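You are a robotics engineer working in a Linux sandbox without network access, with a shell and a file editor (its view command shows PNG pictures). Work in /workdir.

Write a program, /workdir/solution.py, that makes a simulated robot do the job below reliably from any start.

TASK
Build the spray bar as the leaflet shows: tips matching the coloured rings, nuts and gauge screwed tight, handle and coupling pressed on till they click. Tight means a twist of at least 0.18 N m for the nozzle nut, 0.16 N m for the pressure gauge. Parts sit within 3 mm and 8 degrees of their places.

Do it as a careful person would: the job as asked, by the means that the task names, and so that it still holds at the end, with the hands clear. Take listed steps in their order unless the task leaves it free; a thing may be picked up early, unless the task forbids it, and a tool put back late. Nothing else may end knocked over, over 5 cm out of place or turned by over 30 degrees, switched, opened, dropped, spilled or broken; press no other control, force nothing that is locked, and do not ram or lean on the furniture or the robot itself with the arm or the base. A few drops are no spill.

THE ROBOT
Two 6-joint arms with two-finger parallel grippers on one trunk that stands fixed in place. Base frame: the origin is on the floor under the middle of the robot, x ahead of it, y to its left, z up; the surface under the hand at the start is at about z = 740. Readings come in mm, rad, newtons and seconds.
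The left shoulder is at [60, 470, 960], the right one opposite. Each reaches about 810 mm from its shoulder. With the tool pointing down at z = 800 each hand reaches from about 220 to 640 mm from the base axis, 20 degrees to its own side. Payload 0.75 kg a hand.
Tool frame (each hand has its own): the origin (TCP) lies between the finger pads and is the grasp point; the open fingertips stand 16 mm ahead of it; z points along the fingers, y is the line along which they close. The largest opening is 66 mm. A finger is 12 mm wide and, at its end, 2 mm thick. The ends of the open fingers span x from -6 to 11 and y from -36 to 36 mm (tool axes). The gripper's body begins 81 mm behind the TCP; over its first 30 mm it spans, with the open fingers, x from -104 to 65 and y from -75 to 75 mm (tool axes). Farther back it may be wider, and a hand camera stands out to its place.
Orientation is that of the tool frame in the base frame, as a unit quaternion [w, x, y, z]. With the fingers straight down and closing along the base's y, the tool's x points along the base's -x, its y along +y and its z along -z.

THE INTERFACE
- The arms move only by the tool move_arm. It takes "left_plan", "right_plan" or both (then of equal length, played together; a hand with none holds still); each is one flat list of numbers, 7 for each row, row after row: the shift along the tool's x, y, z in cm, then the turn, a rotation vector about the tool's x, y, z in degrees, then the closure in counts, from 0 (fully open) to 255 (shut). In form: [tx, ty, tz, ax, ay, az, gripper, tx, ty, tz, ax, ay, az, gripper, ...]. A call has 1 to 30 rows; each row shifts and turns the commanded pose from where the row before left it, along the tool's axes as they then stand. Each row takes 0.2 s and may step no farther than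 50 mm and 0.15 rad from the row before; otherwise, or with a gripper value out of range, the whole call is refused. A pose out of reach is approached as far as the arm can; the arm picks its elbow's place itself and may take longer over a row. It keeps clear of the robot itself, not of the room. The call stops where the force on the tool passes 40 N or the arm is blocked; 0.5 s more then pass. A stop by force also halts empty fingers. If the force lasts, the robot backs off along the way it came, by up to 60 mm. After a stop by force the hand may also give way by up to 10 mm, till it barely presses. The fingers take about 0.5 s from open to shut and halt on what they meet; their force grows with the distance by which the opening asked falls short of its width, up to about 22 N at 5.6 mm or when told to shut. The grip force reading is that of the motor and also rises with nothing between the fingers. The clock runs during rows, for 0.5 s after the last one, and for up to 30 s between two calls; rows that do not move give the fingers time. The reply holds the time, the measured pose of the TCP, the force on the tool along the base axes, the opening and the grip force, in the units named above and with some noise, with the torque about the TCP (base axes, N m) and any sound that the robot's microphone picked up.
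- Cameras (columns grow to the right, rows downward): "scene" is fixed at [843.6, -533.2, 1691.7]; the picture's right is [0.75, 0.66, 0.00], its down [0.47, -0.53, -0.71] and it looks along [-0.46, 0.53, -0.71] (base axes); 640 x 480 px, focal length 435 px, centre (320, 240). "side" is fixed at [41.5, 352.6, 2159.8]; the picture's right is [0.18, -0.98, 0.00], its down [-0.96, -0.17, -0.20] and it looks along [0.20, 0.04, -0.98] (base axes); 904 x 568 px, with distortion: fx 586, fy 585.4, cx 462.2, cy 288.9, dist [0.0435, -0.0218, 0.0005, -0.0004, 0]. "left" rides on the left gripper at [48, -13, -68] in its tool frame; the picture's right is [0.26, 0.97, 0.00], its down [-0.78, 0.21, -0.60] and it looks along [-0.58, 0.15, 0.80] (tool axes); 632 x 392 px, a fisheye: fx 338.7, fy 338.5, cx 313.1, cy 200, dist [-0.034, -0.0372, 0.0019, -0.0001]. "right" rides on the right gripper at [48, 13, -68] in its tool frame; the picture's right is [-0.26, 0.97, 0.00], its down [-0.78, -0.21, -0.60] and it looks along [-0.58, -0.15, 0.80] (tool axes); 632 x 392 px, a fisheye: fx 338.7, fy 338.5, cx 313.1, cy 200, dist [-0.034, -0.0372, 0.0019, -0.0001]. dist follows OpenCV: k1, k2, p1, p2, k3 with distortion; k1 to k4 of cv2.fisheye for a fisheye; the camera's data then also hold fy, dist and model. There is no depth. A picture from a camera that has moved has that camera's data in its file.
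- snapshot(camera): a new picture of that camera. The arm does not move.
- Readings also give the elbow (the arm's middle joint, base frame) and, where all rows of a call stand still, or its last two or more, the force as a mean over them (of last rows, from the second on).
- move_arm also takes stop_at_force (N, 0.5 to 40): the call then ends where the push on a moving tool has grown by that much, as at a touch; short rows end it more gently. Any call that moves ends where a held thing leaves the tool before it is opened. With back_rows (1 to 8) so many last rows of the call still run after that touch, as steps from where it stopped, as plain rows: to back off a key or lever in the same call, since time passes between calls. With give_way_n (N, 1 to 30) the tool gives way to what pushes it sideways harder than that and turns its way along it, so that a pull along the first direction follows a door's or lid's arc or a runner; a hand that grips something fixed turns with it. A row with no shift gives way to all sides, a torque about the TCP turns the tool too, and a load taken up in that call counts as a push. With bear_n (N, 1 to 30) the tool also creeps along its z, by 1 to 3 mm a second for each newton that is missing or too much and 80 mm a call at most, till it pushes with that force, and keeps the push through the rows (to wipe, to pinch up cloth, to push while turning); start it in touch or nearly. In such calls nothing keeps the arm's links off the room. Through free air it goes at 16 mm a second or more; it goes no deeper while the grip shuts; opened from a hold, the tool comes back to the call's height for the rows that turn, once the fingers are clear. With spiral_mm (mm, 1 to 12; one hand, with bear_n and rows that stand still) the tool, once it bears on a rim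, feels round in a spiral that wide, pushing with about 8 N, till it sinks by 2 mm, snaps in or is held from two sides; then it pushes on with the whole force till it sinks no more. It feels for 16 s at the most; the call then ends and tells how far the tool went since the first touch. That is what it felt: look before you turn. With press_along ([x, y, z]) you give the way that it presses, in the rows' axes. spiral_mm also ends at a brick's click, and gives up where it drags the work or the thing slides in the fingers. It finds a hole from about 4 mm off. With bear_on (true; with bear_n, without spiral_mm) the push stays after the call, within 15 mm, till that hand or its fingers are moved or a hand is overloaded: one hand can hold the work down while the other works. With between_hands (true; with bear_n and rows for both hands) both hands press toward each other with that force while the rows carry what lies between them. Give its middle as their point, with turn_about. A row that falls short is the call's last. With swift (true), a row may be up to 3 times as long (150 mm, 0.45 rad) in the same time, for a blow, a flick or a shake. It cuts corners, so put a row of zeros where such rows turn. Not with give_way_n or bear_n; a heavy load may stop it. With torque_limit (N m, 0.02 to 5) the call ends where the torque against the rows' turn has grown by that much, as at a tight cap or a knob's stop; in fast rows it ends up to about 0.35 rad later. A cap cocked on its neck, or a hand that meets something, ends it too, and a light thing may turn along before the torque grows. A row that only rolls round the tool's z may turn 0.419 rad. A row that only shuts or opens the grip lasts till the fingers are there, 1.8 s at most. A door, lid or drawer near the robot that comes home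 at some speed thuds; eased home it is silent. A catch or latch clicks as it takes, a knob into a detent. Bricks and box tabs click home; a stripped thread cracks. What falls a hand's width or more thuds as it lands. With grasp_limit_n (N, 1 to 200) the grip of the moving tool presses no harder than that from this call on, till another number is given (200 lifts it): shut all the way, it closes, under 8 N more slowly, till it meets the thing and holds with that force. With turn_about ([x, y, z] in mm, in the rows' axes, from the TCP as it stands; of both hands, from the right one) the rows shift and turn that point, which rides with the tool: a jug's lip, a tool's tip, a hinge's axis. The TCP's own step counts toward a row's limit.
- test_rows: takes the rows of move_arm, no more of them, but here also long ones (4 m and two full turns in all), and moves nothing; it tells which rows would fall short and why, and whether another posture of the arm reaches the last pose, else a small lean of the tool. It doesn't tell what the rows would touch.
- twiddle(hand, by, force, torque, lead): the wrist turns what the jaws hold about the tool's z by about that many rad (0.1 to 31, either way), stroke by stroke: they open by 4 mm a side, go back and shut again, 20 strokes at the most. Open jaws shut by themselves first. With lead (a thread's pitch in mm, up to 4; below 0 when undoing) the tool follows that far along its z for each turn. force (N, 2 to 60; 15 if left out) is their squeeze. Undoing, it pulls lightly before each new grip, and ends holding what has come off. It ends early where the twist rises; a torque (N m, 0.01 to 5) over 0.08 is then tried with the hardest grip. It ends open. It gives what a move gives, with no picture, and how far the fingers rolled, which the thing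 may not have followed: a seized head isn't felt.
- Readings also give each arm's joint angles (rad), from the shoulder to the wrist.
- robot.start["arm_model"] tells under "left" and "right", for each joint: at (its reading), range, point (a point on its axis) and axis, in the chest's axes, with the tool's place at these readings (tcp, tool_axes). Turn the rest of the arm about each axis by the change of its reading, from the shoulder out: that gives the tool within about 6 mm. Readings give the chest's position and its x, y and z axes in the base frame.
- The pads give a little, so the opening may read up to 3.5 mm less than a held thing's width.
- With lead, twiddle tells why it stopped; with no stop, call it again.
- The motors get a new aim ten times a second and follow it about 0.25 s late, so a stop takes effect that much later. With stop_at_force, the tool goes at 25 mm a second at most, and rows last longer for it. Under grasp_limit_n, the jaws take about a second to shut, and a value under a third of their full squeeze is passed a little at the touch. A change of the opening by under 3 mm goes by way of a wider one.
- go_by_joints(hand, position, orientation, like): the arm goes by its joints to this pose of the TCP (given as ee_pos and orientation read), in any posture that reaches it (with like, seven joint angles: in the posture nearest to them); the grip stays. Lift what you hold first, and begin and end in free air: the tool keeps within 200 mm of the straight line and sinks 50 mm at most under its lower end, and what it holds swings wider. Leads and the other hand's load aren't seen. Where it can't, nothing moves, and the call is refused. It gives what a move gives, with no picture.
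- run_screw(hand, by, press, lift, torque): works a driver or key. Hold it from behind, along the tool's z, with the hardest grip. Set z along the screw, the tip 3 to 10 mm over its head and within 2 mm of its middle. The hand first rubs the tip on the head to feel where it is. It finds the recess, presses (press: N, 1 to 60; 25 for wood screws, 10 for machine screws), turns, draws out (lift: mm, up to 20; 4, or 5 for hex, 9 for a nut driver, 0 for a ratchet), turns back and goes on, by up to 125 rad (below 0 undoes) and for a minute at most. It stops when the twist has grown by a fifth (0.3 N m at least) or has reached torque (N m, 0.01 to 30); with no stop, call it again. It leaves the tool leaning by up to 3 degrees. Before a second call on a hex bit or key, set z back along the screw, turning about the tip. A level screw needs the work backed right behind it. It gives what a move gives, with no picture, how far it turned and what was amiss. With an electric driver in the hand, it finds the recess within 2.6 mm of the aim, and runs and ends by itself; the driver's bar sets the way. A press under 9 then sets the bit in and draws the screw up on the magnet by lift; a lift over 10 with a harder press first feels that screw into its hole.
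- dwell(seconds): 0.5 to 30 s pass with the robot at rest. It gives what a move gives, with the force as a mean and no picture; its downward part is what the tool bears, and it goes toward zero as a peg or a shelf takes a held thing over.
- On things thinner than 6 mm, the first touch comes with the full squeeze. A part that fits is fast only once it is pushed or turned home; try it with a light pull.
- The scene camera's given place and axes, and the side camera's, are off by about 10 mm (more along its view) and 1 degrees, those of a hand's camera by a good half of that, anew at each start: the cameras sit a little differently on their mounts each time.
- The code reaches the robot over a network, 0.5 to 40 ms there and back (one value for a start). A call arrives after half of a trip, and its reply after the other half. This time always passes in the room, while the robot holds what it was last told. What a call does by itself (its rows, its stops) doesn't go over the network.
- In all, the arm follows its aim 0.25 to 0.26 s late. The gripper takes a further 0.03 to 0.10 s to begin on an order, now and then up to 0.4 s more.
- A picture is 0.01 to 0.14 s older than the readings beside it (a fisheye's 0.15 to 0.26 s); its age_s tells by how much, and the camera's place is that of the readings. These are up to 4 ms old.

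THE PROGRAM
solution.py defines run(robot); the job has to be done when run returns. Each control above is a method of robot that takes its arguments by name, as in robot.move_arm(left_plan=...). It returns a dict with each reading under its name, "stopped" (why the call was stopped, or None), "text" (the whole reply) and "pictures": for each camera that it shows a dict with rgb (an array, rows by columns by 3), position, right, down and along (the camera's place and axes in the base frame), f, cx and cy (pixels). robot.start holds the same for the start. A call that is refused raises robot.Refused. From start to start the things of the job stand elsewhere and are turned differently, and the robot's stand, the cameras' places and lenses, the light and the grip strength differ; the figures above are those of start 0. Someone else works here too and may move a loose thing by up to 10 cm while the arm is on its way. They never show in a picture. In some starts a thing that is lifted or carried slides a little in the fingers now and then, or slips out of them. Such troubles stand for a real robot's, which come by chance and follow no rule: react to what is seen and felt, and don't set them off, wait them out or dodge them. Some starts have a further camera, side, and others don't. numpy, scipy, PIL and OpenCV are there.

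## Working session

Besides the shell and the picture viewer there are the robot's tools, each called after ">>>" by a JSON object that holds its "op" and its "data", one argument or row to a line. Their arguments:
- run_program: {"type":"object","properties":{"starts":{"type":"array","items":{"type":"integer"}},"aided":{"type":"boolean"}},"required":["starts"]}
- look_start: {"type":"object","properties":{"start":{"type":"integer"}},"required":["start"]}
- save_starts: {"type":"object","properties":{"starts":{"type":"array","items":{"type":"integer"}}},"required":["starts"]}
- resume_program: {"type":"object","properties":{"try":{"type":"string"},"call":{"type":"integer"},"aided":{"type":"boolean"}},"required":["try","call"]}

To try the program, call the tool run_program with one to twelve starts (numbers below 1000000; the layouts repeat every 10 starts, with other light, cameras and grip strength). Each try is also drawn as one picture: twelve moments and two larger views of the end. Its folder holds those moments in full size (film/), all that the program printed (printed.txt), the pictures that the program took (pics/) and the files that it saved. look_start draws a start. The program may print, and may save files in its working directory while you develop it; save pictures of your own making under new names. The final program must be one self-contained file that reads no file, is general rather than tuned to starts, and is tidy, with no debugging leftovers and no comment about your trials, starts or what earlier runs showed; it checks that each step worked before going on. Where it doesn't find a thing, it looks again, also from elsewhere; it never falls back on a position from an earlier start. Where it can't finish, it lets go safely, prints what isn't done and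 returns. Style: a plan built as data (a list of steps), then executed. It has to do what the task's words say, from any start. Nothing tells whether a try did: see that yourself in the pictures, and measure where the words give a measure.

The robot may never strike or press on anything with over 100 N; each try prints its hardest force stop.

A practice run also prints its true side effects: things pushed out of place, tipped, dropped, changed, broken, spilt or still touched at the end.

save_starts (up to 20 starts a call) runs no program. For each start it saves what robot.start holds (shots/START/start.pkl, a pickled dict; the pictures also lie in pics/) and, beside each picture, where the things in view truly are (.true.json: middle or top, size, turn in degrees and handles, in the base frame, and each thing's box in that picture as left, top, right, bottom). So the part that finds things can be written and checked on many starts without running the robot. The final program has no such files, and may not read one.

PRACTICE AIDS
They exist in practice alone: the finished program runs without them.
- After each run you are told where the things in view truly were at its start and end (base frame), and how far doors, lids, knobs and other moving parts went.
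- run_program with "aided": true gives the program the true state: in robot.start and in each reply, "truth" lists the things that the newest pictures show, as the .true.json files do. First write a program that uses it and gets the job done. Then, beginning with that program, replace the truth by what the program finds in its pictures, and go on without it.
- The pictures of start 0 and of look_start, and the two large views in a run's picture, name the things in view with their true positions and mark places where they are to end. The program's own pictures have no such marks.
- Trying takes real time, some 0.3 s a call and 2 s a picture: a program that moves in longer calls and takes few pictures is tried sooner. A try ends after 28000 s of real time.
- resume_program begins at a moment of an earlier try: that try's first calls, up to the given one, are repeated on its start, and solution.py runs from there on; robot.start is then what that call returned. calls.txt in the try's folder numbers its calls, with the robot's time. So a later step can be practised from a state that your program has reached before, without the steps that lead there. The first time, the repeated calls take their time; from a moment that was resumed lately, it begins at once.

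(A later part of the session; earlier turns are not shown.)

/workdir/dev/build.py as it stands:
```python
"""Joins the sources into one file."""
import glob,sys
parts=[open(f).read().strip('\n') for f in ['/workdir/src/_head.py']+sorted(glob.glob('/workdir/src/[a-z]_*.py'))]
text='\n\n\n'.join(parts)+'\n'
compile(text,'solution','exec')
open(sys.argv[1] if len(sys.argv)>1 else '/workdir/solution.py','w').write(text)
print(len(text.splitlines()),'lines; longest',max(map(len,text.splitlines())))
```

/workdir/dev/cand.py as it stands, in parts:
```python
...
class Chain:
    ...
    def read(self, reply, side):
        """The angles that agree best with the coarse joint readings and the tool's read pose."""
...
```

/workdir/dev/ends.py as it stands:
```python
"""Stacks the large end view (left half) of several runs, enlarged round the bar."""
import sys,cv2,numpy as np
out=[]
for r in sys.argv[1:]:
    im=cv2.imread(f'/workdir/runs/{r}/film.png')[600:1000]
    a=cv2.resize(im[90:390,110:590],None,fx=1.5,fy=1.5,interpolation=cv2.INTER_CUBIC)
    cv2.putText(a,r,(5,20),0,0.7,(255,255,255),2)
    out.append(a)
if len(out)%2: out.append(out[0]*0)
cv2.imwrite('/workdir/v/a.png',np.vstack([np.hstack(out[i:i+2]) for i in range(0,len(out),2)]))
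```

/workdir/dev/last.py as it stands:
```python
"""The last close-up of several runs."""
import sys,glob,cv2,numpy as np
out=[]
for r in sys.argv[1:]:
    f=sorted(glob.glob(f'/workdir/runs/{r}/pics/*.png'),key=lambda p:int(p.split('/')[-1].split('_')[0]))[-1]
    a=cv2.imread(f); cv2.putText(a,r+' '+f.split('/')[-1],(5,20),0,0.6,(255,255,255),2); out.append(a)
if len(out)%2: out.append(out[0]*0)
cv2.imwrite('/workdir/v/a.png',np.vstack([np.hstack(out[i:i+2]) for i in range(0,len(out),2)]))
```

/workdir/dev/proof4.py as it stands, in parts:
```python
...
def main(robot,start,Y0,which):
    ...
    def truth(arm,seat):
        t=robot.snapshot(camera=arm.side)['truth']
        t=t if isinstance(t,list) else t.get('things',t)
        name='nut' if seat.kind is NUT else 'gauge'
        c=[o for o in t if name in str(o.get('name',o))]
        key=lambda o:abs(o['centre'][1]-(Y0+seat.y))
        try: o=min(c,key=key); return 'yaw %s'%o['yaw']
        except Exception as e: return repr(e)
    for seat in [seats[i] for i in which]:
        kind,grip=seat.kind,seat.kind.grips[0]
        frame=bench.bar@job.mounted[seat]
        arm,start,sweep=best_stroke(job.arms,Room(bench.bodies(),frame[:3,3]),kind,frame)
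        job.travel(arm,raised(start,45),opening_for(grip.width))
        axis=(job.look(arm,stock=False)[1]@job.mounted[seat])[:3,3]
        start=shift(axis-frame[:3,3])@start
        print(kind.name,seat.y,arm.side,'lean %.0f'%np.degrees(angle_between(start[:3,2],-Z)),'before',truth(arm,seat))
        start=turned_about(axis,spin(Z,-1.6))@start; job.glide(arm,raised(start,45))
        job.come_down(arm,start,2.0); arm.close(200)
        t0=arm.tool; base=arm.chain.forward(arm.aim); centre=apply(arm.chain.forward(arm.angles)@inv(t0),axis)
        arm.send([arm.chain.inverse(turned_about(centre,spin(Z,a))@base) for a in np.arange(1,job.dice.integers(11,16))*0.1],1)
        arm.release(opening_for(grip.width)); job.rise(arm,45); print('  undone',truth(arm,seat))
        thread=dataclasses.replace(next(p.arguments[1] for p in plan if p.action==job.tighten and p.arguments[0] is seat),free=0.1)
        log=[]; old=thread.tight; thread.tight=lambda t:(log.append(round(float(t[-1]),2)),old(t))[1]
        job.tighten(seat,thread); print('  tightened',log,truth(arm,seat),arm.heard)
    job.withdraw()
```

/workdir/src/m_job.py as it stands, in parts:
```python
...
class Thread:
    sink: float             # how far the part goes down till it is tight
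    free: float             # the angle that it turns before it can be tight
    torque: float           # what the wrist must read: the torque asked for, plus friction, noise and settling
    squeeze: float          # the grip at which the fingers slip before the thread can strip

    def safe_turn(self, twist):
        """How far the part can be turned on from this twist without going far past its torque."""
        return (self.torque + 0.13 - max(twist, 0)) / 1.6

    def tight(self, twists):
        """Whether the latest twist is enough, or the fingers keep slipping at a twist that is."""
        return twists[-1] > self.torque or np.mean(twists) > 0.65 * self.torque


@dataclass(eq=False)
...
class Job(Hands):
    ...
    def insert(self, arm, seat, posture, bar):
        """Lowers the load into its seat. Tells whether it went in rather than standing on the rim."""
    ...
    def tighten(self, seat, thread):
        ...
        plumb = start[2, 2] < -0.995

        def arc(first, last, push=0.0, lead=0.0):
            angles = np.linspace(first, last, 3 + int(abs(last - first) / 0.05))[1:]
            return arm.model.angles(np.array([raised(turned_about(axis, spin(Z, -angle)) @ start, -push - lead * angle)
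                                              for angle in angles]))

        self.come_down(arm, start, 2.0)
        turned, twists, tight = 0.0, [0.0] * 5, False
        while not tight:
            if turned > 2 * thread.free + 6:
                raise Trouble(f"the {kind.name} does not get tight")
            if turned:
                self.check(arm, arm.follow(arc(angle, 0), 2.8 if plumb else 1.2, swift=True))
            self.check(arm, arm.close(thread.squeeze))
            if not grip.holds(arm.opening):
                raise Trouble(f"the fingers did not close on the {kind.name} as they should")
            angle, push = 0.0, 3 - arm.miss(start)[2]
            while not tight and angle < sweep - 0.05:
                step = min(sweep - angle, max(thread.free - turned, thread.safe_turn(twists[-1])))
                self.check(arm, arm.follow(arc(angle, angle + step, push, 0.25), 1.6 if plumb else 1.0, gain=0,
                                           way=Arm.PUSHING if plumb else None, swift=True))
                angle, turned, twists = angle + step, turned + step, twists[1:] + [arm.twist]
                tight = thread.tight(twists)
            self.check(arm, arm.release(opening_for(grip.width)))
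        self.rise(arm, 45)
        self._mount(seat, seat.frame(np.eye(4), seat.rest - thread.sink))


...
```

>>> {"op": "run_program", "data": {
  "starts": [111,114,112,117],
  "aided": false
}}

```text
start 111: the program ran to its end; ended at 1396 s after 807 calls; force stops 0; side effects: none; picture: runs/049_start111/film.png
truly, at the start (base frame, mm): nozzle strainer middle [398.0, 362.0, 764.0], turned 109.0 degrees; red spray tip middle [616.0, 7.0, 759.0], turned 15.0 degrees; nozzle strainer middle [399.0, 459.0, 756.0], turned 32.0 degrees; yellow spray tip middle [353.0, -351.0, 759.0], turned -123.0 degrees; nozzle strainer middle [438.0, 7.0, 764.0], turned 101.0 degrees; blue spray tip middle [318.0, -190.0, 759.0], turned -80.0 degrees; nozzle strainer middle [342.0, 270.0, 764.0], turned -167.0 degrees; yellow spray tip middle [423.0, -35.0, 759.0], turned -20.0 degrees; nozzle strainer middle [596.0, 213.0, 764.0], turned -70.0 degrees; red spray tip middle [392.0, -97.0, 759.0], turned -23.0 degrees; nozzle nut middle [675.0, 178.0, 752.0], turned 45.0 degrees; nozzle nut middle [432.0, 302.0, 760.0], turned -144.0 degrees; nozzle nut middle [357.0, 95.0, 760.0], turned -19.0 degrees; nozzle nut middle [695.0, 256.0, 752.0], turned 89.0 degrees; nozzle nut middle [523.0, 378.0, 760.0], turned -177.0 degrees; pressure gauge middle [589.0, -481.0, 771.0], turned 81.0 degrees
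truly, at the end (base frame, mm): nozzle strainer middle [503.0, -83.0, 818.0], turned -52.0 degrees; red spray tip middle [516.0, -223.0, 840.0], turned -111.0 degrees; nozzle strainer middle [510.0, -152.0, 818.0], turned -42.0 degrees; yellow spray tip middle [510.0, -152.0, 840.0], turned -117.0 degrees; nozzle strainer middle [516.0, -222.0, 818.0], turned 84.0 degrees; blue spray tip middle [503.0, -83.0, 840.0], turned -62.0 degrees; yellow spray tip middle [497.0, -13.0, 840.0], turned 39.0 degrees; nozzle strainer middle [491.0, 57.0, 818.0], turned -96.0 degrees; red spray tip middle [491.0, 57.0, 840.0], turned 0.0 degrees; nozzle nut middle [491.0, 57.0, 829.0], turned 10.0 degrees; nozzle nut middle [510.0, -152.0, 829.0], turned 149.0 degrees; nozzle nut middle [516.0, -222.0, 829.0], turned -67.0 degrees; nozzle nut middle [498.0, -13.0, 829.0], turned 40.0 degrees; nozzle nut middle [504.0, -83.0, 829.0], turned 11.0 degrees; pressure gauge middle [523.0, -297.0, 825.0], turned 124.0 degrees; hose coupling middle [480.0, 191.0, 835.0], turned 159.0 degrees
the spray bar is built

start 114: the program ran to its end; ended at 1617 s after 954 calls; force stops 0; side effects: none; picture: runs/049_start114/film.png
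truly, at the start (base frame, mm): nozzle strainer middle [315.0, 4.0, 764.0], turned 10.0 degrees; red spray tip middle [625.0, -156.0, 759.0], turned -142.0 degrees; nozzle strainer middle [607.0, 412.0, 764.0], turned -50.0 degrees; yellow spray tip middle [396.0, -342.0, 759.0], turned -36.0 degrees; nozzle strainer middle [615.0, 286.0, 764.0], turned -35.0 degrees; blue spray tip middle [489.0, -501.0, 748.0], turned 172.0 degrees; nozzle strainer middle [369.0, -41.0, 764.0], turned -131.0 degrees; yellow spray tip middle [686.0, -323.0, 751.0], turned -90.0 degrees; nozzle strainer middle [356.0, 350.0, 764.0], turned -54.0 degrees; red spray tip middle [359.0, 81.0, 759.0], turned 48.0 degrees; nozzle nut middle [329.0, 195.0, 760.0], turned -136.0 degrees; nozzle nut middle [481.0, 387.0, 760.0], turned -165.0 degrees; nozzle nut middle [385.0, 34.0, 760.0], turned 8.0 degrees; nozzle nut middle [698.0, 313.0, 752.0], turned -115.0 degrees; nozzle nut middle [329.0, 249.0, 760.0], turned 80.0 degrees; pressure gauge middle [618.0, -307.0, 771.0], turned 101.0 degrees
truly, at the end (base frame, mm): nozzle strainer middle [513.0, -177.0, 818.0], turned -13.0 degrees; red spray tip middle [518.0, 103.0, 840.0], turned -88.0 degrees; nozzle strainer middle [517.0, 33.0, 818.0], turned -92.0 degrees; yellow spray tip middle [515.0, -107.0, 840.0], turned -26.0 degrees; nozzle strainer middle [518.0, 103.0, 818.0], turned -64.0 degrees; blue spray tip middle [516.0, -37.0, 840.0], turned -78.0 degrees; nozzle strainer middle [515.0, -107.0, 818.0], turned -147.0 degrees; yellow spray tip middle [517.0, 33.0, 840.0], turned -91.0 degrees; nozzle strainer middle [516.0, -38.0, 818.0], turned 131.0 degrees; red spray tip middle [512.0, -177.0, 840.0], turned 23.0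 degrees; nozzle nut middle [514.0, -107.0, 829.0], turned 151.0 degrees; nozzle nut middle [516.0, -37.0, 829.0], turned -5.0 degrees; nozzle nut middle [513.0, -177.0, 829.0], turned -44.0 degrees; nozzle nut middle [518.0, 103.0, 829.0], turned -149.0 degrees; nozzle nut middle [517.0, 33.0, 829.0], turned -98.0 degrees; pressure gauge middle [512.0, -252.0, 825.0], turned 124.0 degrees
put the matching tip in nozzle 3: the right arm was stopped: out of reach
press the handle on: the fingers did not close on the handle as they should
press the handle on: the handle is not as it was seen before
the spray bar is built

start 112: the program ran to its end; ended at 1587 s after 890 calls; force stops 0; side effects: none; picture: runs/049_start112/film.png
truly, at the start (base frame, mm): nozzle strainer middle [434.0, 313.0, 764.0], turned 171.0 degrees; red spray tip middle [599.0, -400.0, 759.0], turned 124.0 degrees; nozzle strainer middle [445.0, -44.0, 764.0], turned 175.0 degrees; yellow spray tip middle [363.0, -239.0, 759.0], turned 125.0 degrees; nozzle strainer middle [438.0, 88.0, 764.0], turned 6.0 degrees; blue spray tip middle [696.0, -431.0, 748.0], turned 93.0 degrees; nozzle strainer middle [612.0, 107.0, 764.0], turned 123.0 degrees; yellow spray tip middle [383.0, -476.0, 759.0], turned -96.0 degrees; nozzle strainer middle [619.0, 149.0, 764.0], turned 26.0 degrees; red spray tip middle [324.0, -102.0, 759.0], turned 113.0 degrees; nozzle nut middle [384.0, 296.0, 760.0], turned -127.0 degrees; nozzle nut middle [622.0, 292.0, 760.0], turned 19.0 degrees; nozzle nut middle [338.0, 128.0, 760.0], turned -92.0 degrees; nozzle nut middle [361.0, 205.0, 760.0], turned -134.0 degrees; nozzle nut middle [486.0, 301.0, 760.0], turned 35.0 degrees;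 pressure gauge middle [628.0, -483.0, 771.0], turned 95.0 degrees
truly, at the end (base frame, mm): nozzle strainer middle [520.0, -134.0, 818.0], turned -37.0 degrees; red spray tip middle [520.0, 4.0, 840.0], turned 73.0 degrees; yellow spray tip middle [521.0, -205.0, 840.0], turned 111.0 degrees; blue spray tip middle [521.0, -134.0, 840.0], turned -133.0 degrees; nozzle strainer middle [521.0, 4.0, 818.0], turned 132.0 degrees; yellow spray tip middle [521.0, -65.0, 840.0], turned 43.0 degrees; nozzle strainer middle [521.0, -66.0, 818.0], turned 34.0 degrees; red spray tip middle [520.0, -274.0, 840.0], turned 83.0 degrees; nozzle nut middle [521.0, -135.0, 829.0], turned 161.0 degrees; nozzle nut middle [521.0, 5.0, 829.0], turned -54.0 degrees; nozzle nut middle [520.0, -275.0, 829.0], turned -143.0 degrees; nozzle nut middle [521.0, -65.0, 829.0], turned -90.0 degrees; nozzle nut middle [521.0, -205.0, 829.0], turned 86.0 degrees; pressure gauge middle [520.0, -350.0, 825.0], turned 120.0 degrees; hose coupling middle [521.0, 140.0, 835.0], turned -133.0 degrees; valve handle middle [521.0, 78.0, 823.0], turned 90.0 degrees
put a strainer in nozzle 4: the strainer does not find its way in
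put a nut on nozzle 4: the nut is not as it was seen before
the spray bar is built

start 117: the program ran to its end; ended at 1292 s after 734 calls; force stops 0; side effects: none; picture: runs/049_start117/film.png
truly, at the start (base frame, mm): nozzle strainer middle [573.0, 202.0, 764.0], turned -61.0 degrees; red spray tip middle [583.0, -98.0, 759.0], turned 125.0 degrees; nozzle strainer middle [306.0, 298.0, 764.0], turned -95.0 degrees; yellow spray tip middle [331.0, 129.0, 759.0], turned 151.0 degrees; nozzle strainer middle [284.0, 241.0, 764.0], turned -170.0 degrees; blue spray tip middle [554.0, -238.0, 759.0], turned -99.0 degrees; nozzle strainer middle [335.0, -63.0, 764.0], turned 0.0 degrees; yellow spray tip middle [312.0, -461.0, 759.0], turned -176.0 degrees; nozzle strainer middle [357.0, 193.0, 764.0], turned 18.0 degrees; red spray tip middle [370.0, -443.0, 759.0], turned 56.0 degrees; nozzle nut middle [418.0, 358.0, 760.0], turned 63.0 degrees; nozzle nut middle [386.0, 302.0, 760.0], turned -53.0 degrees; nozzle nut middle [550.0, 285.0, 760.0], turned -148.0 degrees; nozzle nut middle [275.0, 169.0, 760.0], turned -76.0 degrees; nozzle nut middle [743.0, 252.0, 752.0], turned 70.0 degrees; pressure gauge middle [621.0, -399.0, 763.0], turned -178.0 degrees
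truly, at the end (base frame, mm): nozzle strainer middle [470.0, -15.0, 818.0], turned -82.0 degrees; red spray tip middle [470.0, 54.0, 840.0], turned 121.0 degrees; nozzle strainer middle [470.0, 54.0, 818.0], turned 38.0 degrees; yellow spray tip middle [470.0, -15.0, 840.0], turned -4.0 degrees; nozzle strainer middle [470.0, -156.0, 818.0], turned 179.0 degrees; blue spray tip middle [471.0, -85.0, 840.0], turned -100.0 degrees; nozzle strainer middle [471.0, -225.0, 818.0], turned -29.0 degrees; yellow spray tip middle [470.0, -155.0, 840.0], turned -134.0 degrees; nozzle strainer middle [471.0, -85.0, 818.0], turned 105.0 degrees; red spray tip middle [470.0, -225.0, 840.0], turned 79.0 degrees; nozzle nut middle [470.0, -85.0, 829.0], turned -163.0 degrees; nozzle nut middle [470.0, -155.0, 829.0], turned -175.0 degrees; nozzle nut middle [470.0, -15.0, 829.0], turned 151.0 degrees; nozzle nut middle [470.0, -225.0, 829.0], turned -128.0 degrees; nozzle nut middle [470.0, 55.0, 829.0], turned -1.0 degrees; pressure gauge middle [470.0, -300.0, 825.0], turned -130.0 degrees
put a strainer in nozzle 2: the strainer is not as it was seen before
put a strainer in nozzle 2: the strainer is not as it was seen before
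the spray bar is built
```

```bash
cd /workdir && python dev/last.py 049_start111 049_start114 049_start112 049_start117 && cp v/a.png v/b.png && python dev/ends.py 049_start111 049_start114 049_start112 049_start117
```

```text
(no output)
```

View /workdir/v/a.png

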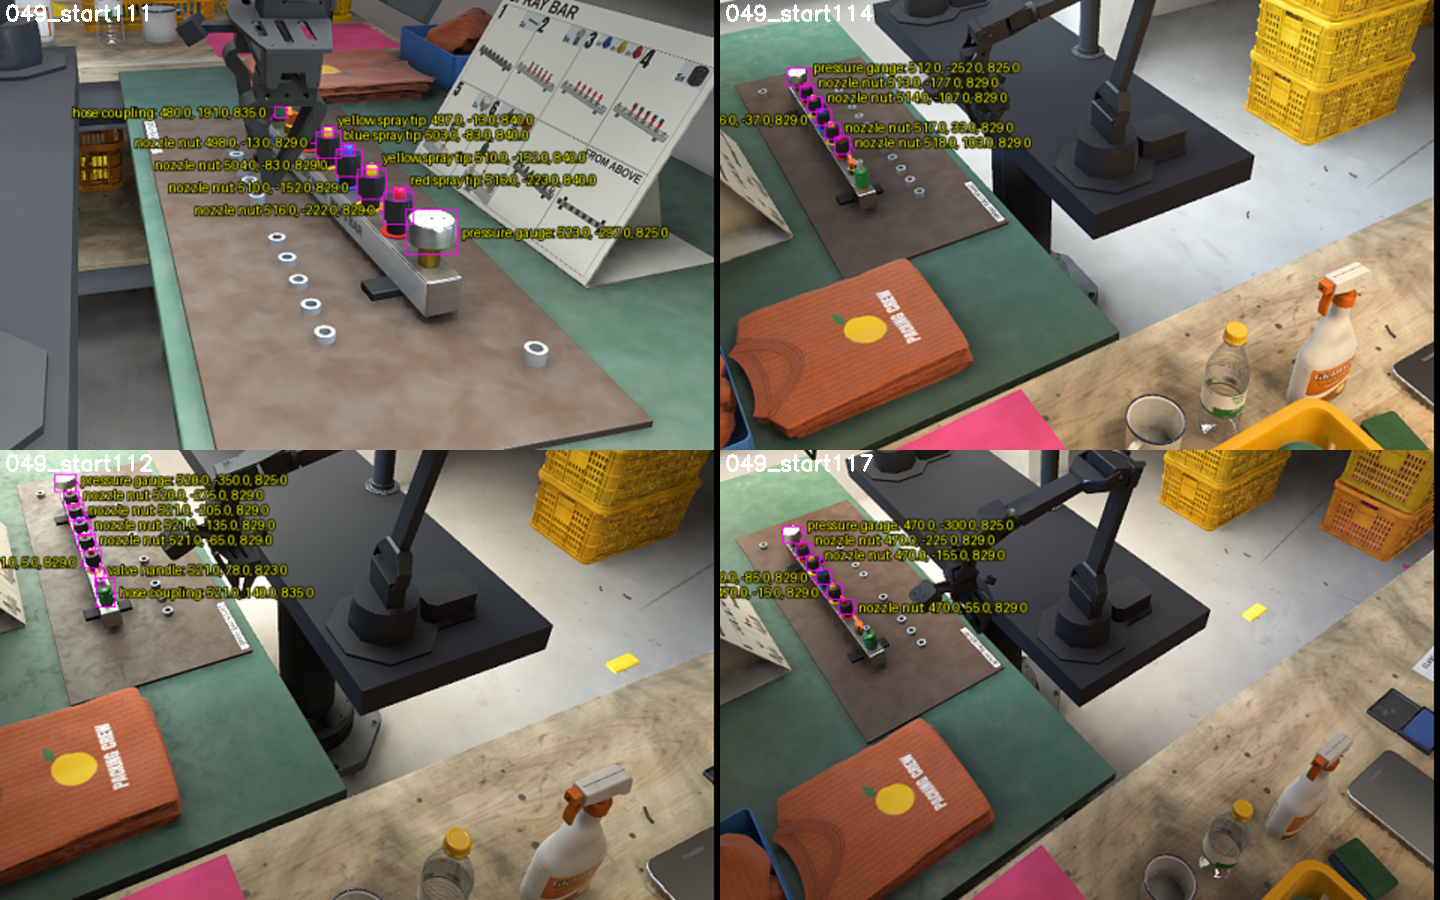

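View /workdir/v/b.png

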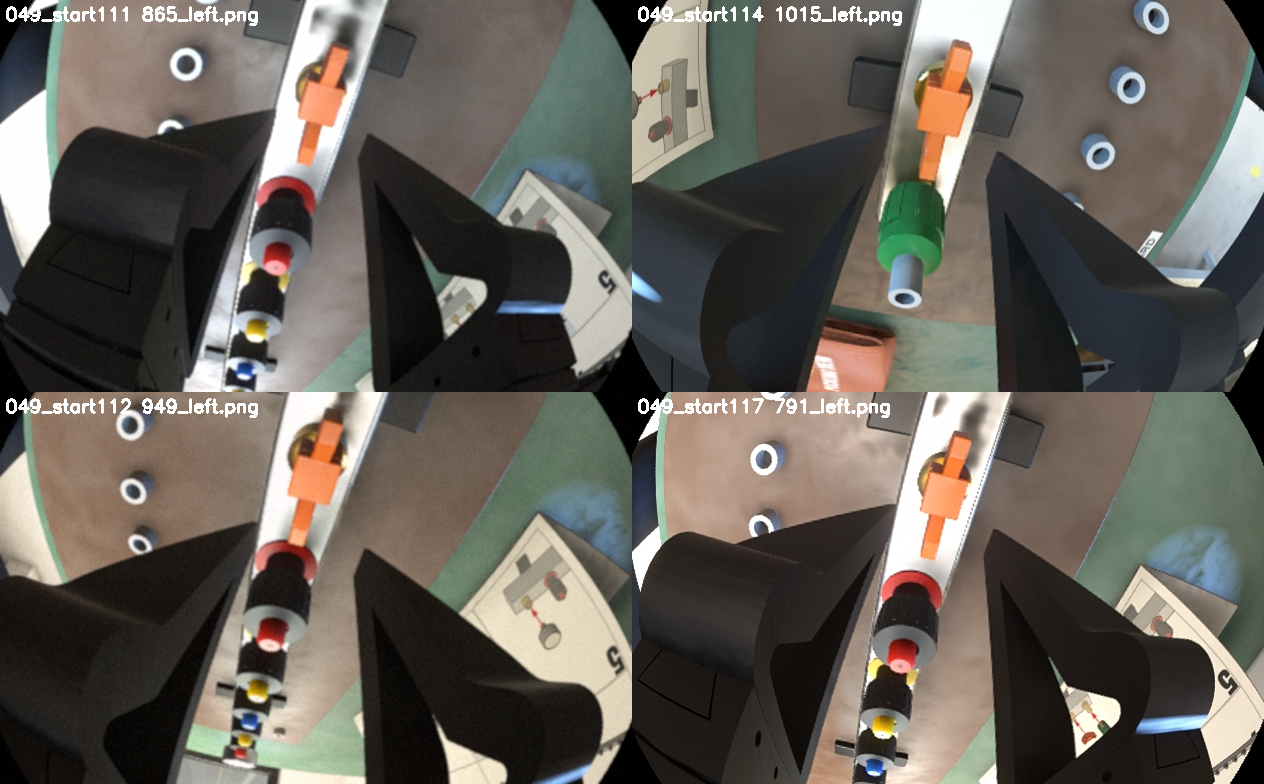

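>>> {"op": "run_program", "data": {
  "starts": [113,115,118,119,110,116],
  "aided": false
}}

```text
start 113: the program ran to its end; ended at 1295 s after 732 calls; force stops 0; side effects: none; picture: runs/050_start113/film.png
truly, at the start (base frame, mm): nozzle strainer middle [596.0, 367.0, 756.0], turned 8.0 degrees; red spray tip middle [311.0, -224.0, 759.0], turned 112.0 degrees; nozzle strainer middle [284.0, 162.0, 764.0], turned 113.0 degrees; yellow spray tip middle [283.0, -60.0, 759.0], turned -13.0 degrees; nozzle strainer middle [301.0, 304.0, 764.0], turned 56.0 degrees; blue spray tip middle [325.0, -406.0, 759.0], turned -108.0 degrees; nozzle strainer middle [631.0, 203.0, 756.0], turned -55.0 degrees; yellow spray tip middle [409.0, -361.0, 759.0], turned -105.0 degrees; nozzle strainer middle [518.0, 283.0, 764.0], turned 73.0 degrees; red spray tip middle [567.0, -379.0, 759.0], turned 52.0 degrees; nozzle nut middle [557.0, 121.0, 760.0], turned -160.0 degrees; nozzle nut middle [450.0, 300.0, 760.0], turned 126.0 degrees; nozzle nut middle [601.0, 313.0, 757.0], turned -99.0 degrees; nozzle nut middle [419.0, 379.0, 760.0], turned -156.0 degrees; nozzle nut middle [364.0, 375.0, 760.0], turned 24.0 degrees; pressure gauge middle [278.0, -305.0, 771.0], turned 117.0 degrees
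truly, at the end (base frame, mm): nozzle strainer middle [470.0, -15.0, 818.0], turned -30.0 degrees; red spray tip middle [469.0, -226.0, 840.0], turned 103.0 degrees; nozzle strainer middle [469.0, -225.0, 818.0], turned 82.0 degrees; yellow spray tip middle [470.0, -156.0, 840.0], turned -43.0 degrees; nozzle strainer middle [470.0, 55.0, 818.0], turned 58.0 degrees; blue spray tip middle [469.0, -85.0, 840.0], turned -86.0 degrees; nozzle strainer middle [469.0, -86.0, 818.0], turned -68.0 degrees; yellow spray tip middle [470.0, -15.0, 840.0], turned -44.0 degrees; nozzle strainer middle [469.0, -155.0, 818.0], turned -3.0 degrees; red spray tip middle [470.0, 55.0, 840.0], turned -156.0 degrees; nozzle nut middle [470.0, 55.0, 829.0], turned 135.0 degrees; nozzle nut middle [470.0, -15.0, 829.0], turned 51.0 degrees; nozzle nut middle [470.0, -85.0, 829.0], turned -161.0 degrees; nozzle nut middle [470.0, -155.0, 829.0], turned 105.0 degrees; nozzle nut middle [470.0, -225.0, 829.0], turned -76.0 degrees; pressure gauge middle [470.0, -300.0, 825.0], turned 133.0 degrees
put a nut on nozzle 2: the fingers did not close on the nut as they should
the spray bar is built

start 115: the program ran to its end; ended at 1884 s after 1086 calls; force stops 1, the hardest at 47 N; side effects: none; picture: runs/050_start115/film.png
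truly, at the start (base frame, mm): nozzle strainer middle [554.0, -69.0, 764.0], turned 130.0 degrees; red spray tip middle [329.0, 2.0, 759.0], turned 94.0 degrees; nozzle strainer middle [332.0, 83.0, 764.0], turned 61.0 degrees; yellow spray tip middle [294.0, -299.0, 759.0], turned 77.0 degrees; nozzle strainer middle [285.0, -41.0, 764.0], turned 135.0 degrees; blue spray tip middle [317.0, -346.0, 759.0], turned -15.0 degrees; nozzle strainer middle [312.0, 295.0, 764.0], turned 5.0 degrees; yellow spray tip middle [306.0, -212.0, 759.0], turned -104.0 degrees; nozzle strainer middle [414.0, 257.0, 764.0], turned -106.0 degrees; red spray tip middle [345.0, -543.0, 759.0], turned -37.0 degrees; nozzle nut middle [527.0, 274.0, 760.0], turned -136.0 degrees; nozzle nut middle [363.0, 256.0, 760.0], turned 29.0 degrees; nozzle nut middle [403.0, 355.0, 756.0], turned -110.0 degrees; nozzle nut middle [273.0, 144.0, 760.0], turned 0.0 degrees; nozzle nut middle [599.0, 196.0, 758.0], turned -138.0 degrees; pressure gauge middle [416.0, -510.0, 771.0], turned -20.0 degrees
truly, at the end (base frame, mm): nozzle strainer middle [445.0, -123.0, 818.0], turned 140.0 degrees; red spray tip middle [431.0, 16.0, 840.0], turned 52.0 degrees; nozzle strainer middle [454.0, -192.0, 818.0], turned 36.0 degrees; yellow spray tip middle [439.0, -53.0, 840.0], turned 95.0 degrees; nozzle strainer middle [461.0, -262.0, 818.0], turned 91.0 degrees; blue spray tip middle [445.0, -123.0, 840.0], turned 0.0 degrees; yellow spray tip middle [454.0, -192.0, 840.0], turned -108.0 degrees; nozzle strainer middle [438.0, -52.0, 818.0], turned 7.0 degrees; red spray tip middle [461.0, -262.0, 840.0], turned 9.0 degrees; nozzle nut middle [446.0, -123.0, 829.0], turned 165.0 degrees; nozzle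 nut middle [454.0, -192.0, 829.0], turned -32.0 degrees; nozzle nut middle [438.0, -53.0, 829.0], turned 80.0 degrees; nozzle nut middle [462.0, -262.0, 829.0], turned -77.0 degrees; nozzle nut middle [431.0, 17.0, 829.0], turned 158.0 degrees; pressure gauge middle [415.0, -510.0, 771.0], turned -20.0 degrees; hose coupling middle [568.0, -219.0, 777.0], turned -44.0 degrees
tighten the nut on nozzle 5: the nut does not get tight
tighten the nut on nozzle 5: the fingers did not close on the nut as they should
tighten the nut on nozzle 5: the left arm was stopped: stopped in row 13 (left hand): the held thing left the tool; the commanded pose is now the measured one
tighten the nut on nozzle 5: the right arm was stopped: stopped in row 1 (right hand): the force on the tool passed its limit at 47 N (the readings are from after the stop); the commanded pose is now the measured one
tighten the nut on nozzle 5: the fingers did not close on the nut as they should
tighten the nut on nozzle 5: the fingers did not close on the nut as they should
tighten the nut on nozzle 5: the nut does not get tight
tighten the nut on nozzle 5: the left arm was stopped: stopped in row 22 (left hand): the held thing left the tool; the commanded pose is now the measured one
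not done: tighten the nut on nozzle 5; put the gauge in its port; tighten the gauge; press the coupling on; press the handle on

start 118: the program ran to its end; ended at 1326 s after 734 calls; force stops 0; side effects: none; picture: runs/050_start118/film.png
truly, at the start (base frame, mm): nozzle strainer middle [301.0, 308.0, 764.0], turned -147.0 degrees; red spray tip middle [284.0, 118.0, 759.0], turned 136.0 degrees; nozzle strainer middle [380.0, 335.0, 764.0], turned 45.0 degrees; yellow spray tip middle [381.0, -405.0, 759.0], turned 162.0 degrees; nozzle strainer middle [361.0, -209.0, 764.0], turned -33.0 degrees; blue spray tip middle [261.0, -98.0, 759.0], turned -127.0 degrees; nozzle strainer middle [319.0, -8.0, 764.0], turned 76.0 degrees; yellow spray tip middle [390.0, -157.0, 759.0], turned -151.0 degrees; nozzle strainer middle [554.0, -112.0, 764.0], turned -15.0 degrees; red spray tip middle [365.0, -365.0, 759.0], turned 83.0 degrees; nozzle nut middle [441.0, 269.0, 760.0], turned 150.0 degrees; nozzle nut middle [680.0, 311.0, 752.0], turned 178.0 degrees; nozzle nut middle [560.0, 371.0, 760.0], turned 36.0 degrees; nozzle nut middle [738.0, 305.0, 752.0], turned 162.0 degrees; nozzle nut middle [604.0, 237.0, 756.0], turned -16.0 degrees; pressure gauge middle [584.0, -480.0, 771.0], turned 13.0 degrees
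truly, at the end (base frame, mm): nozzle strainer middle [471.0, 55.0, 818.0], turned -20.0 degrees; red spray tip middle [471.0, 55.0, 840.0], turned -75.0 degrees; nozzle strainer middle [470.0, -15.0, 818.0], turned -116.0 degrees; yellow spray tip middle [471.0, -155.0, 840.0], turned -176.0 degrees; nozzle strainer middle [471.0, -224.0, 818.0], turned -50.0 degrees; blue spray tip middle [470.0, -85.0, 840.0], turned -127.0 degrees; nozzle strainer middle [471.0, -155.0, 818.0], turned 57.0 degrees; yellow spray tip middle [470.0, -15.0, 840.0], turned -126.0 degrees; nozzle strainer middle [470.0, -85.0, 818.0], turned -16.0 degrees; red spray tip middle [471.0, -225.0, 840.0], turned 85.0 degrees; nozzle nut middle [470.0, -225.0, 829.0], turned 72.0 degrees; nozzle nut middle [470.0, -15.0, 829.0], turned 91.0 degrees; nozzle nut middle [470.0, -155.0, 829.0], turned -38.0 degrees; nozzle nut middle [470.0, 55.0, 829.0], turned 99.0 degrees; nozzle nut middle [470.0, -85.0, 829.0], turned -78.0 degrees; pressure gauge middle [470.0, -300.0, 825.0], turned 65.0 degrees
the spray bar is built

start 119: the program ran to its end; ended at 1324 s after 751 calls; force stops 0; side effects: none; picture: runs/050_start119/film.png
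truly, at the start (base frame, mm): nozzle strainer middle [660.0, 222.0, 756.0], turned 113.0 degrees; red spray tip middle [290.0, -79.0, 759.0], turned -30.0 degrees; nozzle strainer middle [279.0, 1.0, 764.0], turned -116.0 degrees; yellow spray tip middle [371.0, -79.0, 759.0], turned -69.0 degrees; nozzle strainer middle [287.0, 219.0, 764.0], turned 147.0 degrees; blue spray tip middle [517.0, -372.0, 759.0], turned -169.0 degrees; nozzle strainer middle [512.0, 344.0, 764.0], turned 134.0 degrees; yellow spray tip middle [508.0, -507.0, 759.0], turned 109.0 degrees; nozzle strainer middle [360.0, -33.0, 764.0], turned 57.0 degrees; red spray tip middle [338.0, -494.0, 759.0], turned 85.0 degrees; nozzle nut middle [444.0, 263.0, 760.0], turned -97.0 degrees; nozzle nut middle [555.0, 218.0, 760.0], turned -40.0 degrees; nozzle nut middle [351.0, 381.0, 760.0], turned -133.0 degrees; nozzle nut middle [441.0, 372.0, 760.0], turned -99.0 degrees; nozzle nut middle [293.0, 315.0, 760.0], turned -25.0 degrees; pressure gauge middle [600.0, -431.0, 763.0], turned -12.0 degrees
truly, at the end (base frame, mm): nozzle strainer middle [470.0, 55.0, 818.0], turned 88.0 degrees; red spray tip middle [469.0, -225.0, 840.0], turned -59.0 degrees; nozzle strainer middle [470.0, -225.0, 818.0], turned -143.0 degrees; yellow spray tip middle [470.0, -155.0, 840.0], turned -86.0 degrees; nozzle strainer middle [470.0, -16.0, 818.0], turned -158.0 degrees; blue spray tip middle [470.0, -85.0, 840.0], turned -158.0 degrees; nozzle strainer middle [470.0, -85.0, 818.0], turned -160.0 degrees; yellow spray tip middle [470.0, -16.0, 840.0], turned -162.0 degrees; nozzle strainer middle [469.0, -155.0, 818.0], turned 35.0 degrees; red spray tip middle [470.0, 54.0, 840.0], turned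 -89.0 degrees; nozzle nut middle [470.0, -15.0, 829.0], turned -121.0 degrees; nozzle nut middle [470.0, 55.0, 829.0], turned -94.0 degrees; nozzle nut middle [470.0, -155.0, 829.0], turned 154.0 degrees; nozzle nut middle [470.0, -85.0, 829.0], turned 54.0 degrees; nozzle nut middle [470.0, -225.0, 829.0], turned -100.0 degrees; pressure gauge middle [470.0, -300.0, 825.0], turned 34.0 degrees
the spray bar is built

start 110: the program ran to its end; ended at 1196 s after 689 calls; force stops 0; side effects: none; picture: runs/050_start110/film.png
truly, at the start (base frame, mm): nozzle strainer middle [283.0, -54.0, 764.0], turned 147.0 degrees; red spray tip middle [304.0, -131.0, 759.0], turned 51.0 degrees; nozzle strainer middle [382.0, 194.0, 764.0], turned -36.0 degrees; yellow spray tip middle [574.0, -7.0, 759.0], turned 126.0 degrees; nozzle strainer middle [304.0, 0.0, 764.0], turned -163.0 degrees; blue spray tip middle [574.0, -271.0, 759.0], turned 57.0 degrees; nozzle strainer middle [542.0, 161.0, 764.0], turned -89.0 degrees; yellow spray tip middle [562.0, -218.0, 759.0], turned 41.0 degrees; nozzle strainer middle [292.0, 83.0, 764.0], turned -167.0 degrees; red spray tip middle [387.0, -360.0, 759.0], turned 129.0 degrees; nozzle nut middle [358.0, 342.0, 760.0], turned -151.0 degrees; nozzle nut middle [517.0, 264.0, 760.0], turned 13.0 degrees; nozzle nut middle [649.0, 256.0, 752.0], turned -41.0 degrees; nozzle nut middle [274.0, 265.0, 760.0], turned -24.0 degrees; nozzle nut middle [639.0, 164.0, 752.0], turned 27.0 degrees; pressure gauge middle [317.0, -405.0, 771.0], turned 141.0 degrees
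truly, at the end (base frame, mm): nozzle strainer middle [470.0, -155.0, 818.0], turned 120.0 degrees; red spray tip middle [470.0, -225.0, 840.0], turned 24.0 degrees; nozzle strainer middle [471.0, -14.0, 818.0], turned -78.0 degrees; yellow spray tip middle [471.0, -14.0, 840.0], turned 128.0 degrees; nozzle strainer middle [470.0, -224.0, 818.0], turned 166.0 degrees; blue spray tip middle [471.0, -85.0, 840.0], turned 73.0 degrees; nozzle strainer middle [471.0, 54.0, 818.0], turned -106.0 degrees; yellow spray tip middle [470.0, -156.0, 840.0], turned 50.0 degrees; nozzle strainer middle [470.0, -85.0, 818.0], turned 161.0 degrees; red spray tip middle [471.0, 55.0, 840.0], turned 54.0 degrees; nozzle nut middle [470.0, -225.0, 829.0], turned 95.0 degrees; nozzle nut middle [470.0, -155.0, 829.0], turned -66.0 degrees; nozzle nut middle [471.0, -15.0, 829.0], turned -104.0 degrees; nozzle nut middle [471.0, 55.0, 829.0], turned 102.0 degrees; nozzle nut middle [470.0, -85.0, 829.0], turned -10.0 degrees; pressure gauge middle [470.0, -300.0, 825.0], turned 177.0 degrees
the spray bar is built

start 116: the program ran to its end; ended at 1244 s after 723 calls; force stops 0; side effects: none; picture: runs/050_start116/film.png
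truly, at the start (base frame, mm): nozzle strainer middle [353.0, -34.0, 764.0], turned 77.0 degrees; red spray tip middle [626.0, -296.0, 751.0], turned 138.0 degrees; nozzle strainer middle [632.0, 377.0, 756.0], turned -153.0 degrees; yellow spray tip middle [568.0, -177.0, 759.0], turned -140.0 degrees; nozzle strainer middle [642.0, 216.0, 756.0], turned -10.0 degrees; blue spray tip middle [503.0, -473.0, 759.0], turned -15.0 degrees; nozzle strainer middle [581.0, 123.0, 764.0], turned -167.0 degrees; yellow spray tip middle [334.0, -294.0, 759.0], turned -70.0 degrees; nozzle strainer middle [277.0, 223.0, 764.0], turned -62.0 degrees; red spray tip middle [438.0, -503.0, 759.0], turned 44.0 degrees; nozzle nut middle [556.0, -39.0, 760.0], turned 69.0 degrees; nozzle nut middle [503.0, 270.0, 760.0], turned 63.0 degrees; nozzle nut middle [647.0, 290.0, 752.0], turned -47.0 degrees; nozzle nut middle [259.0, 150.0, 760.0], turned -168.0 degrees; nozzle nut middle [457.0, 332.0, 760.0], turned -9.0 degrees; pressure gauge middle [566.0, -415.0, 771.0], turned 2.0 degrees
truly, at the end (base frame, mm): nozzle strainer middle [470.0, -225.0, 818.0], turned 57.0 degrees; red spray tip middle [470.0, 55.0, 840.0], turned -134.0 degrees; nozzle strainer middle [471.0, 55.0, 818.0], turned -158.0 degrees; yellow spray tip middle [470.0, -155.0, 840.0], turned -137.0 degrees; blue spray tip middle [470.0, -84.0, 840.0], turned 26.0 degrees; nozzle strainer middle [470.0, -84.0, 818.0], turned -171.0 degrees; yellow spray tip middle [471.0, -15.0, 840.0], turned 177.0 degrees; nozzle strainer middle [471.0, -154.0, 818.0], turned -97.0 degrees; red spray tip middle [470.0, -226.0, 840.0], turned 79.0 degrees; nozzle nut middle [470.0, -225.0, 829.0], turned -61.0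 degrees; nozzle nut middle [470.0, -15.0, 829.0], turned 16.0 degrees; nozzle nut middle [470.0, 55.0, 829.0], turned -81.0 degrees; nozzle nut middle [470.0, -155.0, 829.0], turned 136.0 degrees; nozzle nut middle [470.0, -85.0, 829.0], turned 65.0 degrees; pressure gauge middle [470.0, -300.0, 825.0], turned 51.0 degrees; hose coupling middle [471.0, 190.0, 835.0], turned 6.0 degrees
the spray bar is built
```

```bash
cd /workdir && python - <<'E'
rows=[l.split() for l in open('/workdir/runs/050_start115/calls.txt')]
t=[float(x[1]) for x in rows]; s=''
for i,x in enumerate(rows):
    if 470<i<760: s+= f'\n{x[0]}@{t[i]:.0f} SNAP ' if x[3]=='snapshot' else f'{t[i]-t[i-1]:.1f} '
print(s)
E
python - <<'E'
p='/workdir/src/m_job.py'; s=open(p).read()
def sub(a,b):
    global s
    assert s.count(a)==1,a
    s=s.replace(a,b)
sub('''    free: float             # the angle that it turns before it can be tight
''','''    free: float             # the angle that it still has to turn before it can be tight
''')
sub('''    def safe_turn(self, twist):
        """How far the part can be turned on from this twist without going far past its torque."""
        return (self.torque + 0.13 - max(twist, 0)) / 1.6

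    def tight(self, twists):
        """Whether the latest twist is enough, or the fingers keep slipping at a twist that is."""
        return twists[-1] > self.torque or np.mean(twists) > 0.65 * self.torque
''','''    def safe_turn(self, twist):
        """How far the part can be turned on from this twist without going far past its torque."""
        return max(self.free, (self.torque + 0.13 - max(twist, 0)) / 1.6)

    def tight(self, twists):
        """Whether the latest twist is ample, or the twist was enough some steps ago and the fingers slip since."""
        slipping = max(twists[:2]) > 0.6 * self.torque and np.mean(twists) > 0.37 * self.torque
        return twists[-1] > self.torque or slipping
''')
sub("turned, twists, tight = 0.0, [0.0] * 5, False","turned, twists, tight = 0.0, [0.0] * 6, False")
sub("            if turned > 2 * thread.free + 6:","            if turned > 25:")
sub("max(thread.free - turned, thread.safe_turn(twists[-1])))","thread.safe_turn(twists[-1]))")
sub("                tight = thread.tight(twists)\n","                thread.free, tight = thread.free - step, thread.tight(twists)\n")
open(p,'w').write(s)
s=open('/workdir/dev/proof4.py').read()
s=s.replace("for seat in [seats[i] for i in which]:","for seat,squeeze in [(seats[i],q) for i,q in which]:").replace("free=0.1)","free=0.1,squeeze=squeeze)").replace("'  tightened',log","'  tightened',squeeze,log")
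open('/workdir/dev/proof4.py','w').write(s)
E
python dev/build.py dev/cand.py && cat > solution.py <<'E'
import sys; sys.path.insert(0,'/workdir/dev')
import proof4
def run(robot): proof4.main(robot,106,-85,[(13,15),(10,15),(13,200),(14,15),(15,12)])
E
```

```text
1.8 1.5 1.6 1.6 1.1 2.2 1.9 
479@843 SNAP 4.5 5.2 
482@853 SNAP 1.4 1.3 1.5 1.5 6.3 1.2 1.3 4.2 0.9 6.3 1.2 1.3 4.2 1.4 1.6 1.6 1.5 1.5 1.6 1.5 1.5 1.6 1.1 1.3 1.9 3.3 2.6 
510@909 SNAP 2.0 1.3 1.4 1.5 1.9 1.3 1.5 2.9 
519@923 SNAP 1.6 1.5 1.5 1.6 1.1 1.3 2.0 
527@934 SNAP 3.7 
529@938 SNAP 1.5 1.5 1.6 1.4 4.0 1.1 2.2 3.5 0.9 4.1 1.1 2.0 3.5 1.0 3.9 1.1 1.4 3.7 1.0 3.9 1.1 1.4 3.5 0.9 4.0 1.1 2.4 3.5 1.4 3.8 1.3 1.1 1.4 3.5 0.9 1.6 1.5 1.5 1.6 1.5 1.6 1.2 2.1 3.6 0.9 1.3 1.4 1.5 1.5 1.6 1.3 1.6 1.4 1.1 1.3 3.6 1.4 1.3 1.6 1.3 1.5 1.5 1.4 1.5 1.3 1.2 1.3 3.5 1.0 1.3 1.3 1.5 1.6 1.5 1.5 1.6 1.3 1.1 1.8 3.5 1.5 1.3 1.5 1.4 1.5 1.5 1.6 1.3 1.5 1.2 2.1 3.6 1.4 1.3 1.7 1.5 1.5 1.6 1.5 1.6 1.3 1.2 1.4 3.5 1.5 1.3 1.6 1.5 1.5 1.6 1.5 1.5 1.3 1.2 2.1 3.7 1.4 1.5 1.6 1.5 1.5 1.6 1.3 1.5 1.4 1.1 1.7 3.6 1.4 1.3 1.6 1.4 2.2 1.5 1.5 1.6 1.5 1.3 2.2 3.5 1.0 1.3 1.5 1.6 1.5 1.5 1.6 1.5 1.5 1.2 2.1 1.6 3.3 3.4 
684@1211 SNAP 1.7 1.7 1.6 0.9 3.8 1.2 1.3 3.5 0.9 3.8 1.1 1.3 3.6 1.4 4.3 1.1 1.3 3.6 1.4 4.2 1.5 1.4 3.5 1.5 3.7 1.1 1.3 3.6 1.4 4.2 1.7 1.3 3.6 1.4 1.9 1.6 1.5 1.5 1.6 1.5 1.7 1.3 3.5 1.5 1.5 1.5 1.6 1.5 1.5 1.6 1.3 1.6 3.5 0.9 1.5 1.6 1.5 1.5 1.6 1.5 1.5 1.2 1.3 3.5 1.0 1.3 1.5 1.6 1.5 1.5 1.6 1.5 1.1 1.2 1.3 3.5 
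2105 lines; longest 120
```

>>> {"op": "resume_program", "data": {
  "try": "039_start106",
  "call": 689,
  "aided": true
}}

```text
start 106: the program ran to its end; ended at 1495 s after 184 calls; force stops 0; side effects: none; picture: runs/051_start106/film.png
truly, at the start (base frame, mm): nozzle strainer middle [353.0, -34.0, 764.0], turned 77.0 degrees; red spray tip middle [626.0, -296.0, 751.0], turned 138.0 degrees; nozzle strainer middle [632.0, 377.0, 756.0], turned -153.0 degrees; yellow spray tip middle [568.0, -177.0, 759.0], turned -140.0 degrees; nozzle strainer middle [642.0, 216.0, 756.0], turned -10.0 degrees; blue spray tip middle [503.0, -473.0, 759.0], turned -15.0 degrees; nozzle strainer middle [581.0, 123.0, 764.0], turned -167.0 degrees; yellow spray tip middle [334.0, -294.0, 759.0], turned -70.0 degrees; nozzle strainer middle [277.0, 223.0, 764.0], turned -62.0 degrees; red spray tip middle [438.0, -503.0, 759.0], turned 44.0 degrees; nozzle nut middle [556.0, -39.0, 760.0], turned 69.0 degrees; nozzle nut middle [503.0, 270.0, 760.0], turned 63.0 degrees; nozzle nut middle [647.0, 289.0, 752.0], turned -47.0 degrees; nozzle nut middle [259.0, 150.0, 760.0], turned -168.0 degrees; nozzle nut middle [457.0, 332.0, 760.0], turned -9.0 degrees; pressure gauge middle [566.0, -415.0, 771.0], turned 2.0 degrees
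truly, at the end (base frame, mm): nozzle strainer middle [469.0, -224.0, 818.0], turned 54.0 degrees; red spray tip middle [464.0, 56.0, 840.0], turned 173.0 degrees; nozzle strainer middle [464.0, 55.0, 818.0], turned -162.0 degrees; yellow spray tip middle [467.0, -154.0, 840.0], turned -139.0 degrees; nozzle strainer middle [465.0, -14.0, 818.0], turned -25.0 degrees; blue spray tip middle [466.0, -84.0, 840.0], turned 26.0 degrees; nozzle strainer middle [466.0, -84.0, 818.0], turned -170.0 degrees; yellow spray tip middle [465.0, -14.0, 840.0], turned -25.0 degrees; nozzle strainer middle [467.0, -154.0, 818.0], turned -111.0 degrees; red spray tip middle [469.0, -223.0, 840.0], turned 83.0 degrees; nozzle nut middle [469.0, -224.0, 829.0], turned 69.0 degrees; nozzle nut middle [466.0, -84.0, 829.0], turned 117.0 degrees; nozzle nut middle [464.0, 56.0, 829.0], turned -91.0 degrees; nozzle nut middle [468.0, -154.0, 829.0], turned 146.0 degrees; nozzle nut middle [465.0, -14.0, 829.0], turned 135.0 degrees; pressure gauge middle [470.0, -299.0, 825.0], turned 49.0 degrees
nut 70 right lean 20 before yaw 134.0
  undone yaw -164.0
  tightened 15 [-0.02, -0.05, 0.02, 0.24, 0.13, 0.1, 0.14, 0.15, 0.28, 0.31, 0.02, 0.04, 0.18] yaw 139.0 
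nut -140 right lean 0 before yaw 69.0
  undone yaw 143.0
  tightened 15 [0.0, -0.01, 0.13, 0.22, 0.31, 0.15, 0.03, 0.24, 0.12] yaw 68.0 
nut 70 right lean 20 before yaw 139.0
  undone yaw -173.0
  tightened 200 [-0.03, 0.07, 0.44] yaw 135.0 
nut 140 left lean 0 before yaw -96.0
  undone yaw -43.0
  tightened 15 [0.07, 0.05, 0.19, 0.15, 0.26, 0.2, 0.28, 0.33, 0.33] yaw -91.0 
gauge -215 right lean 0 before yaw 59.0
  undone yaw 121.0
  tightened 12 [0.02, 0.04, 0.15, 0.12, 0.29, 0.3, 0.35, 0.32, 0.14] yaw 49.0
```

```bash
cd /workdir && cp dev/final_v2.py solution.py && python dev/last.py 050_start113 050_start118 050_start119 050_start110 050_start116 050_start115
```

```text
(no output)
```

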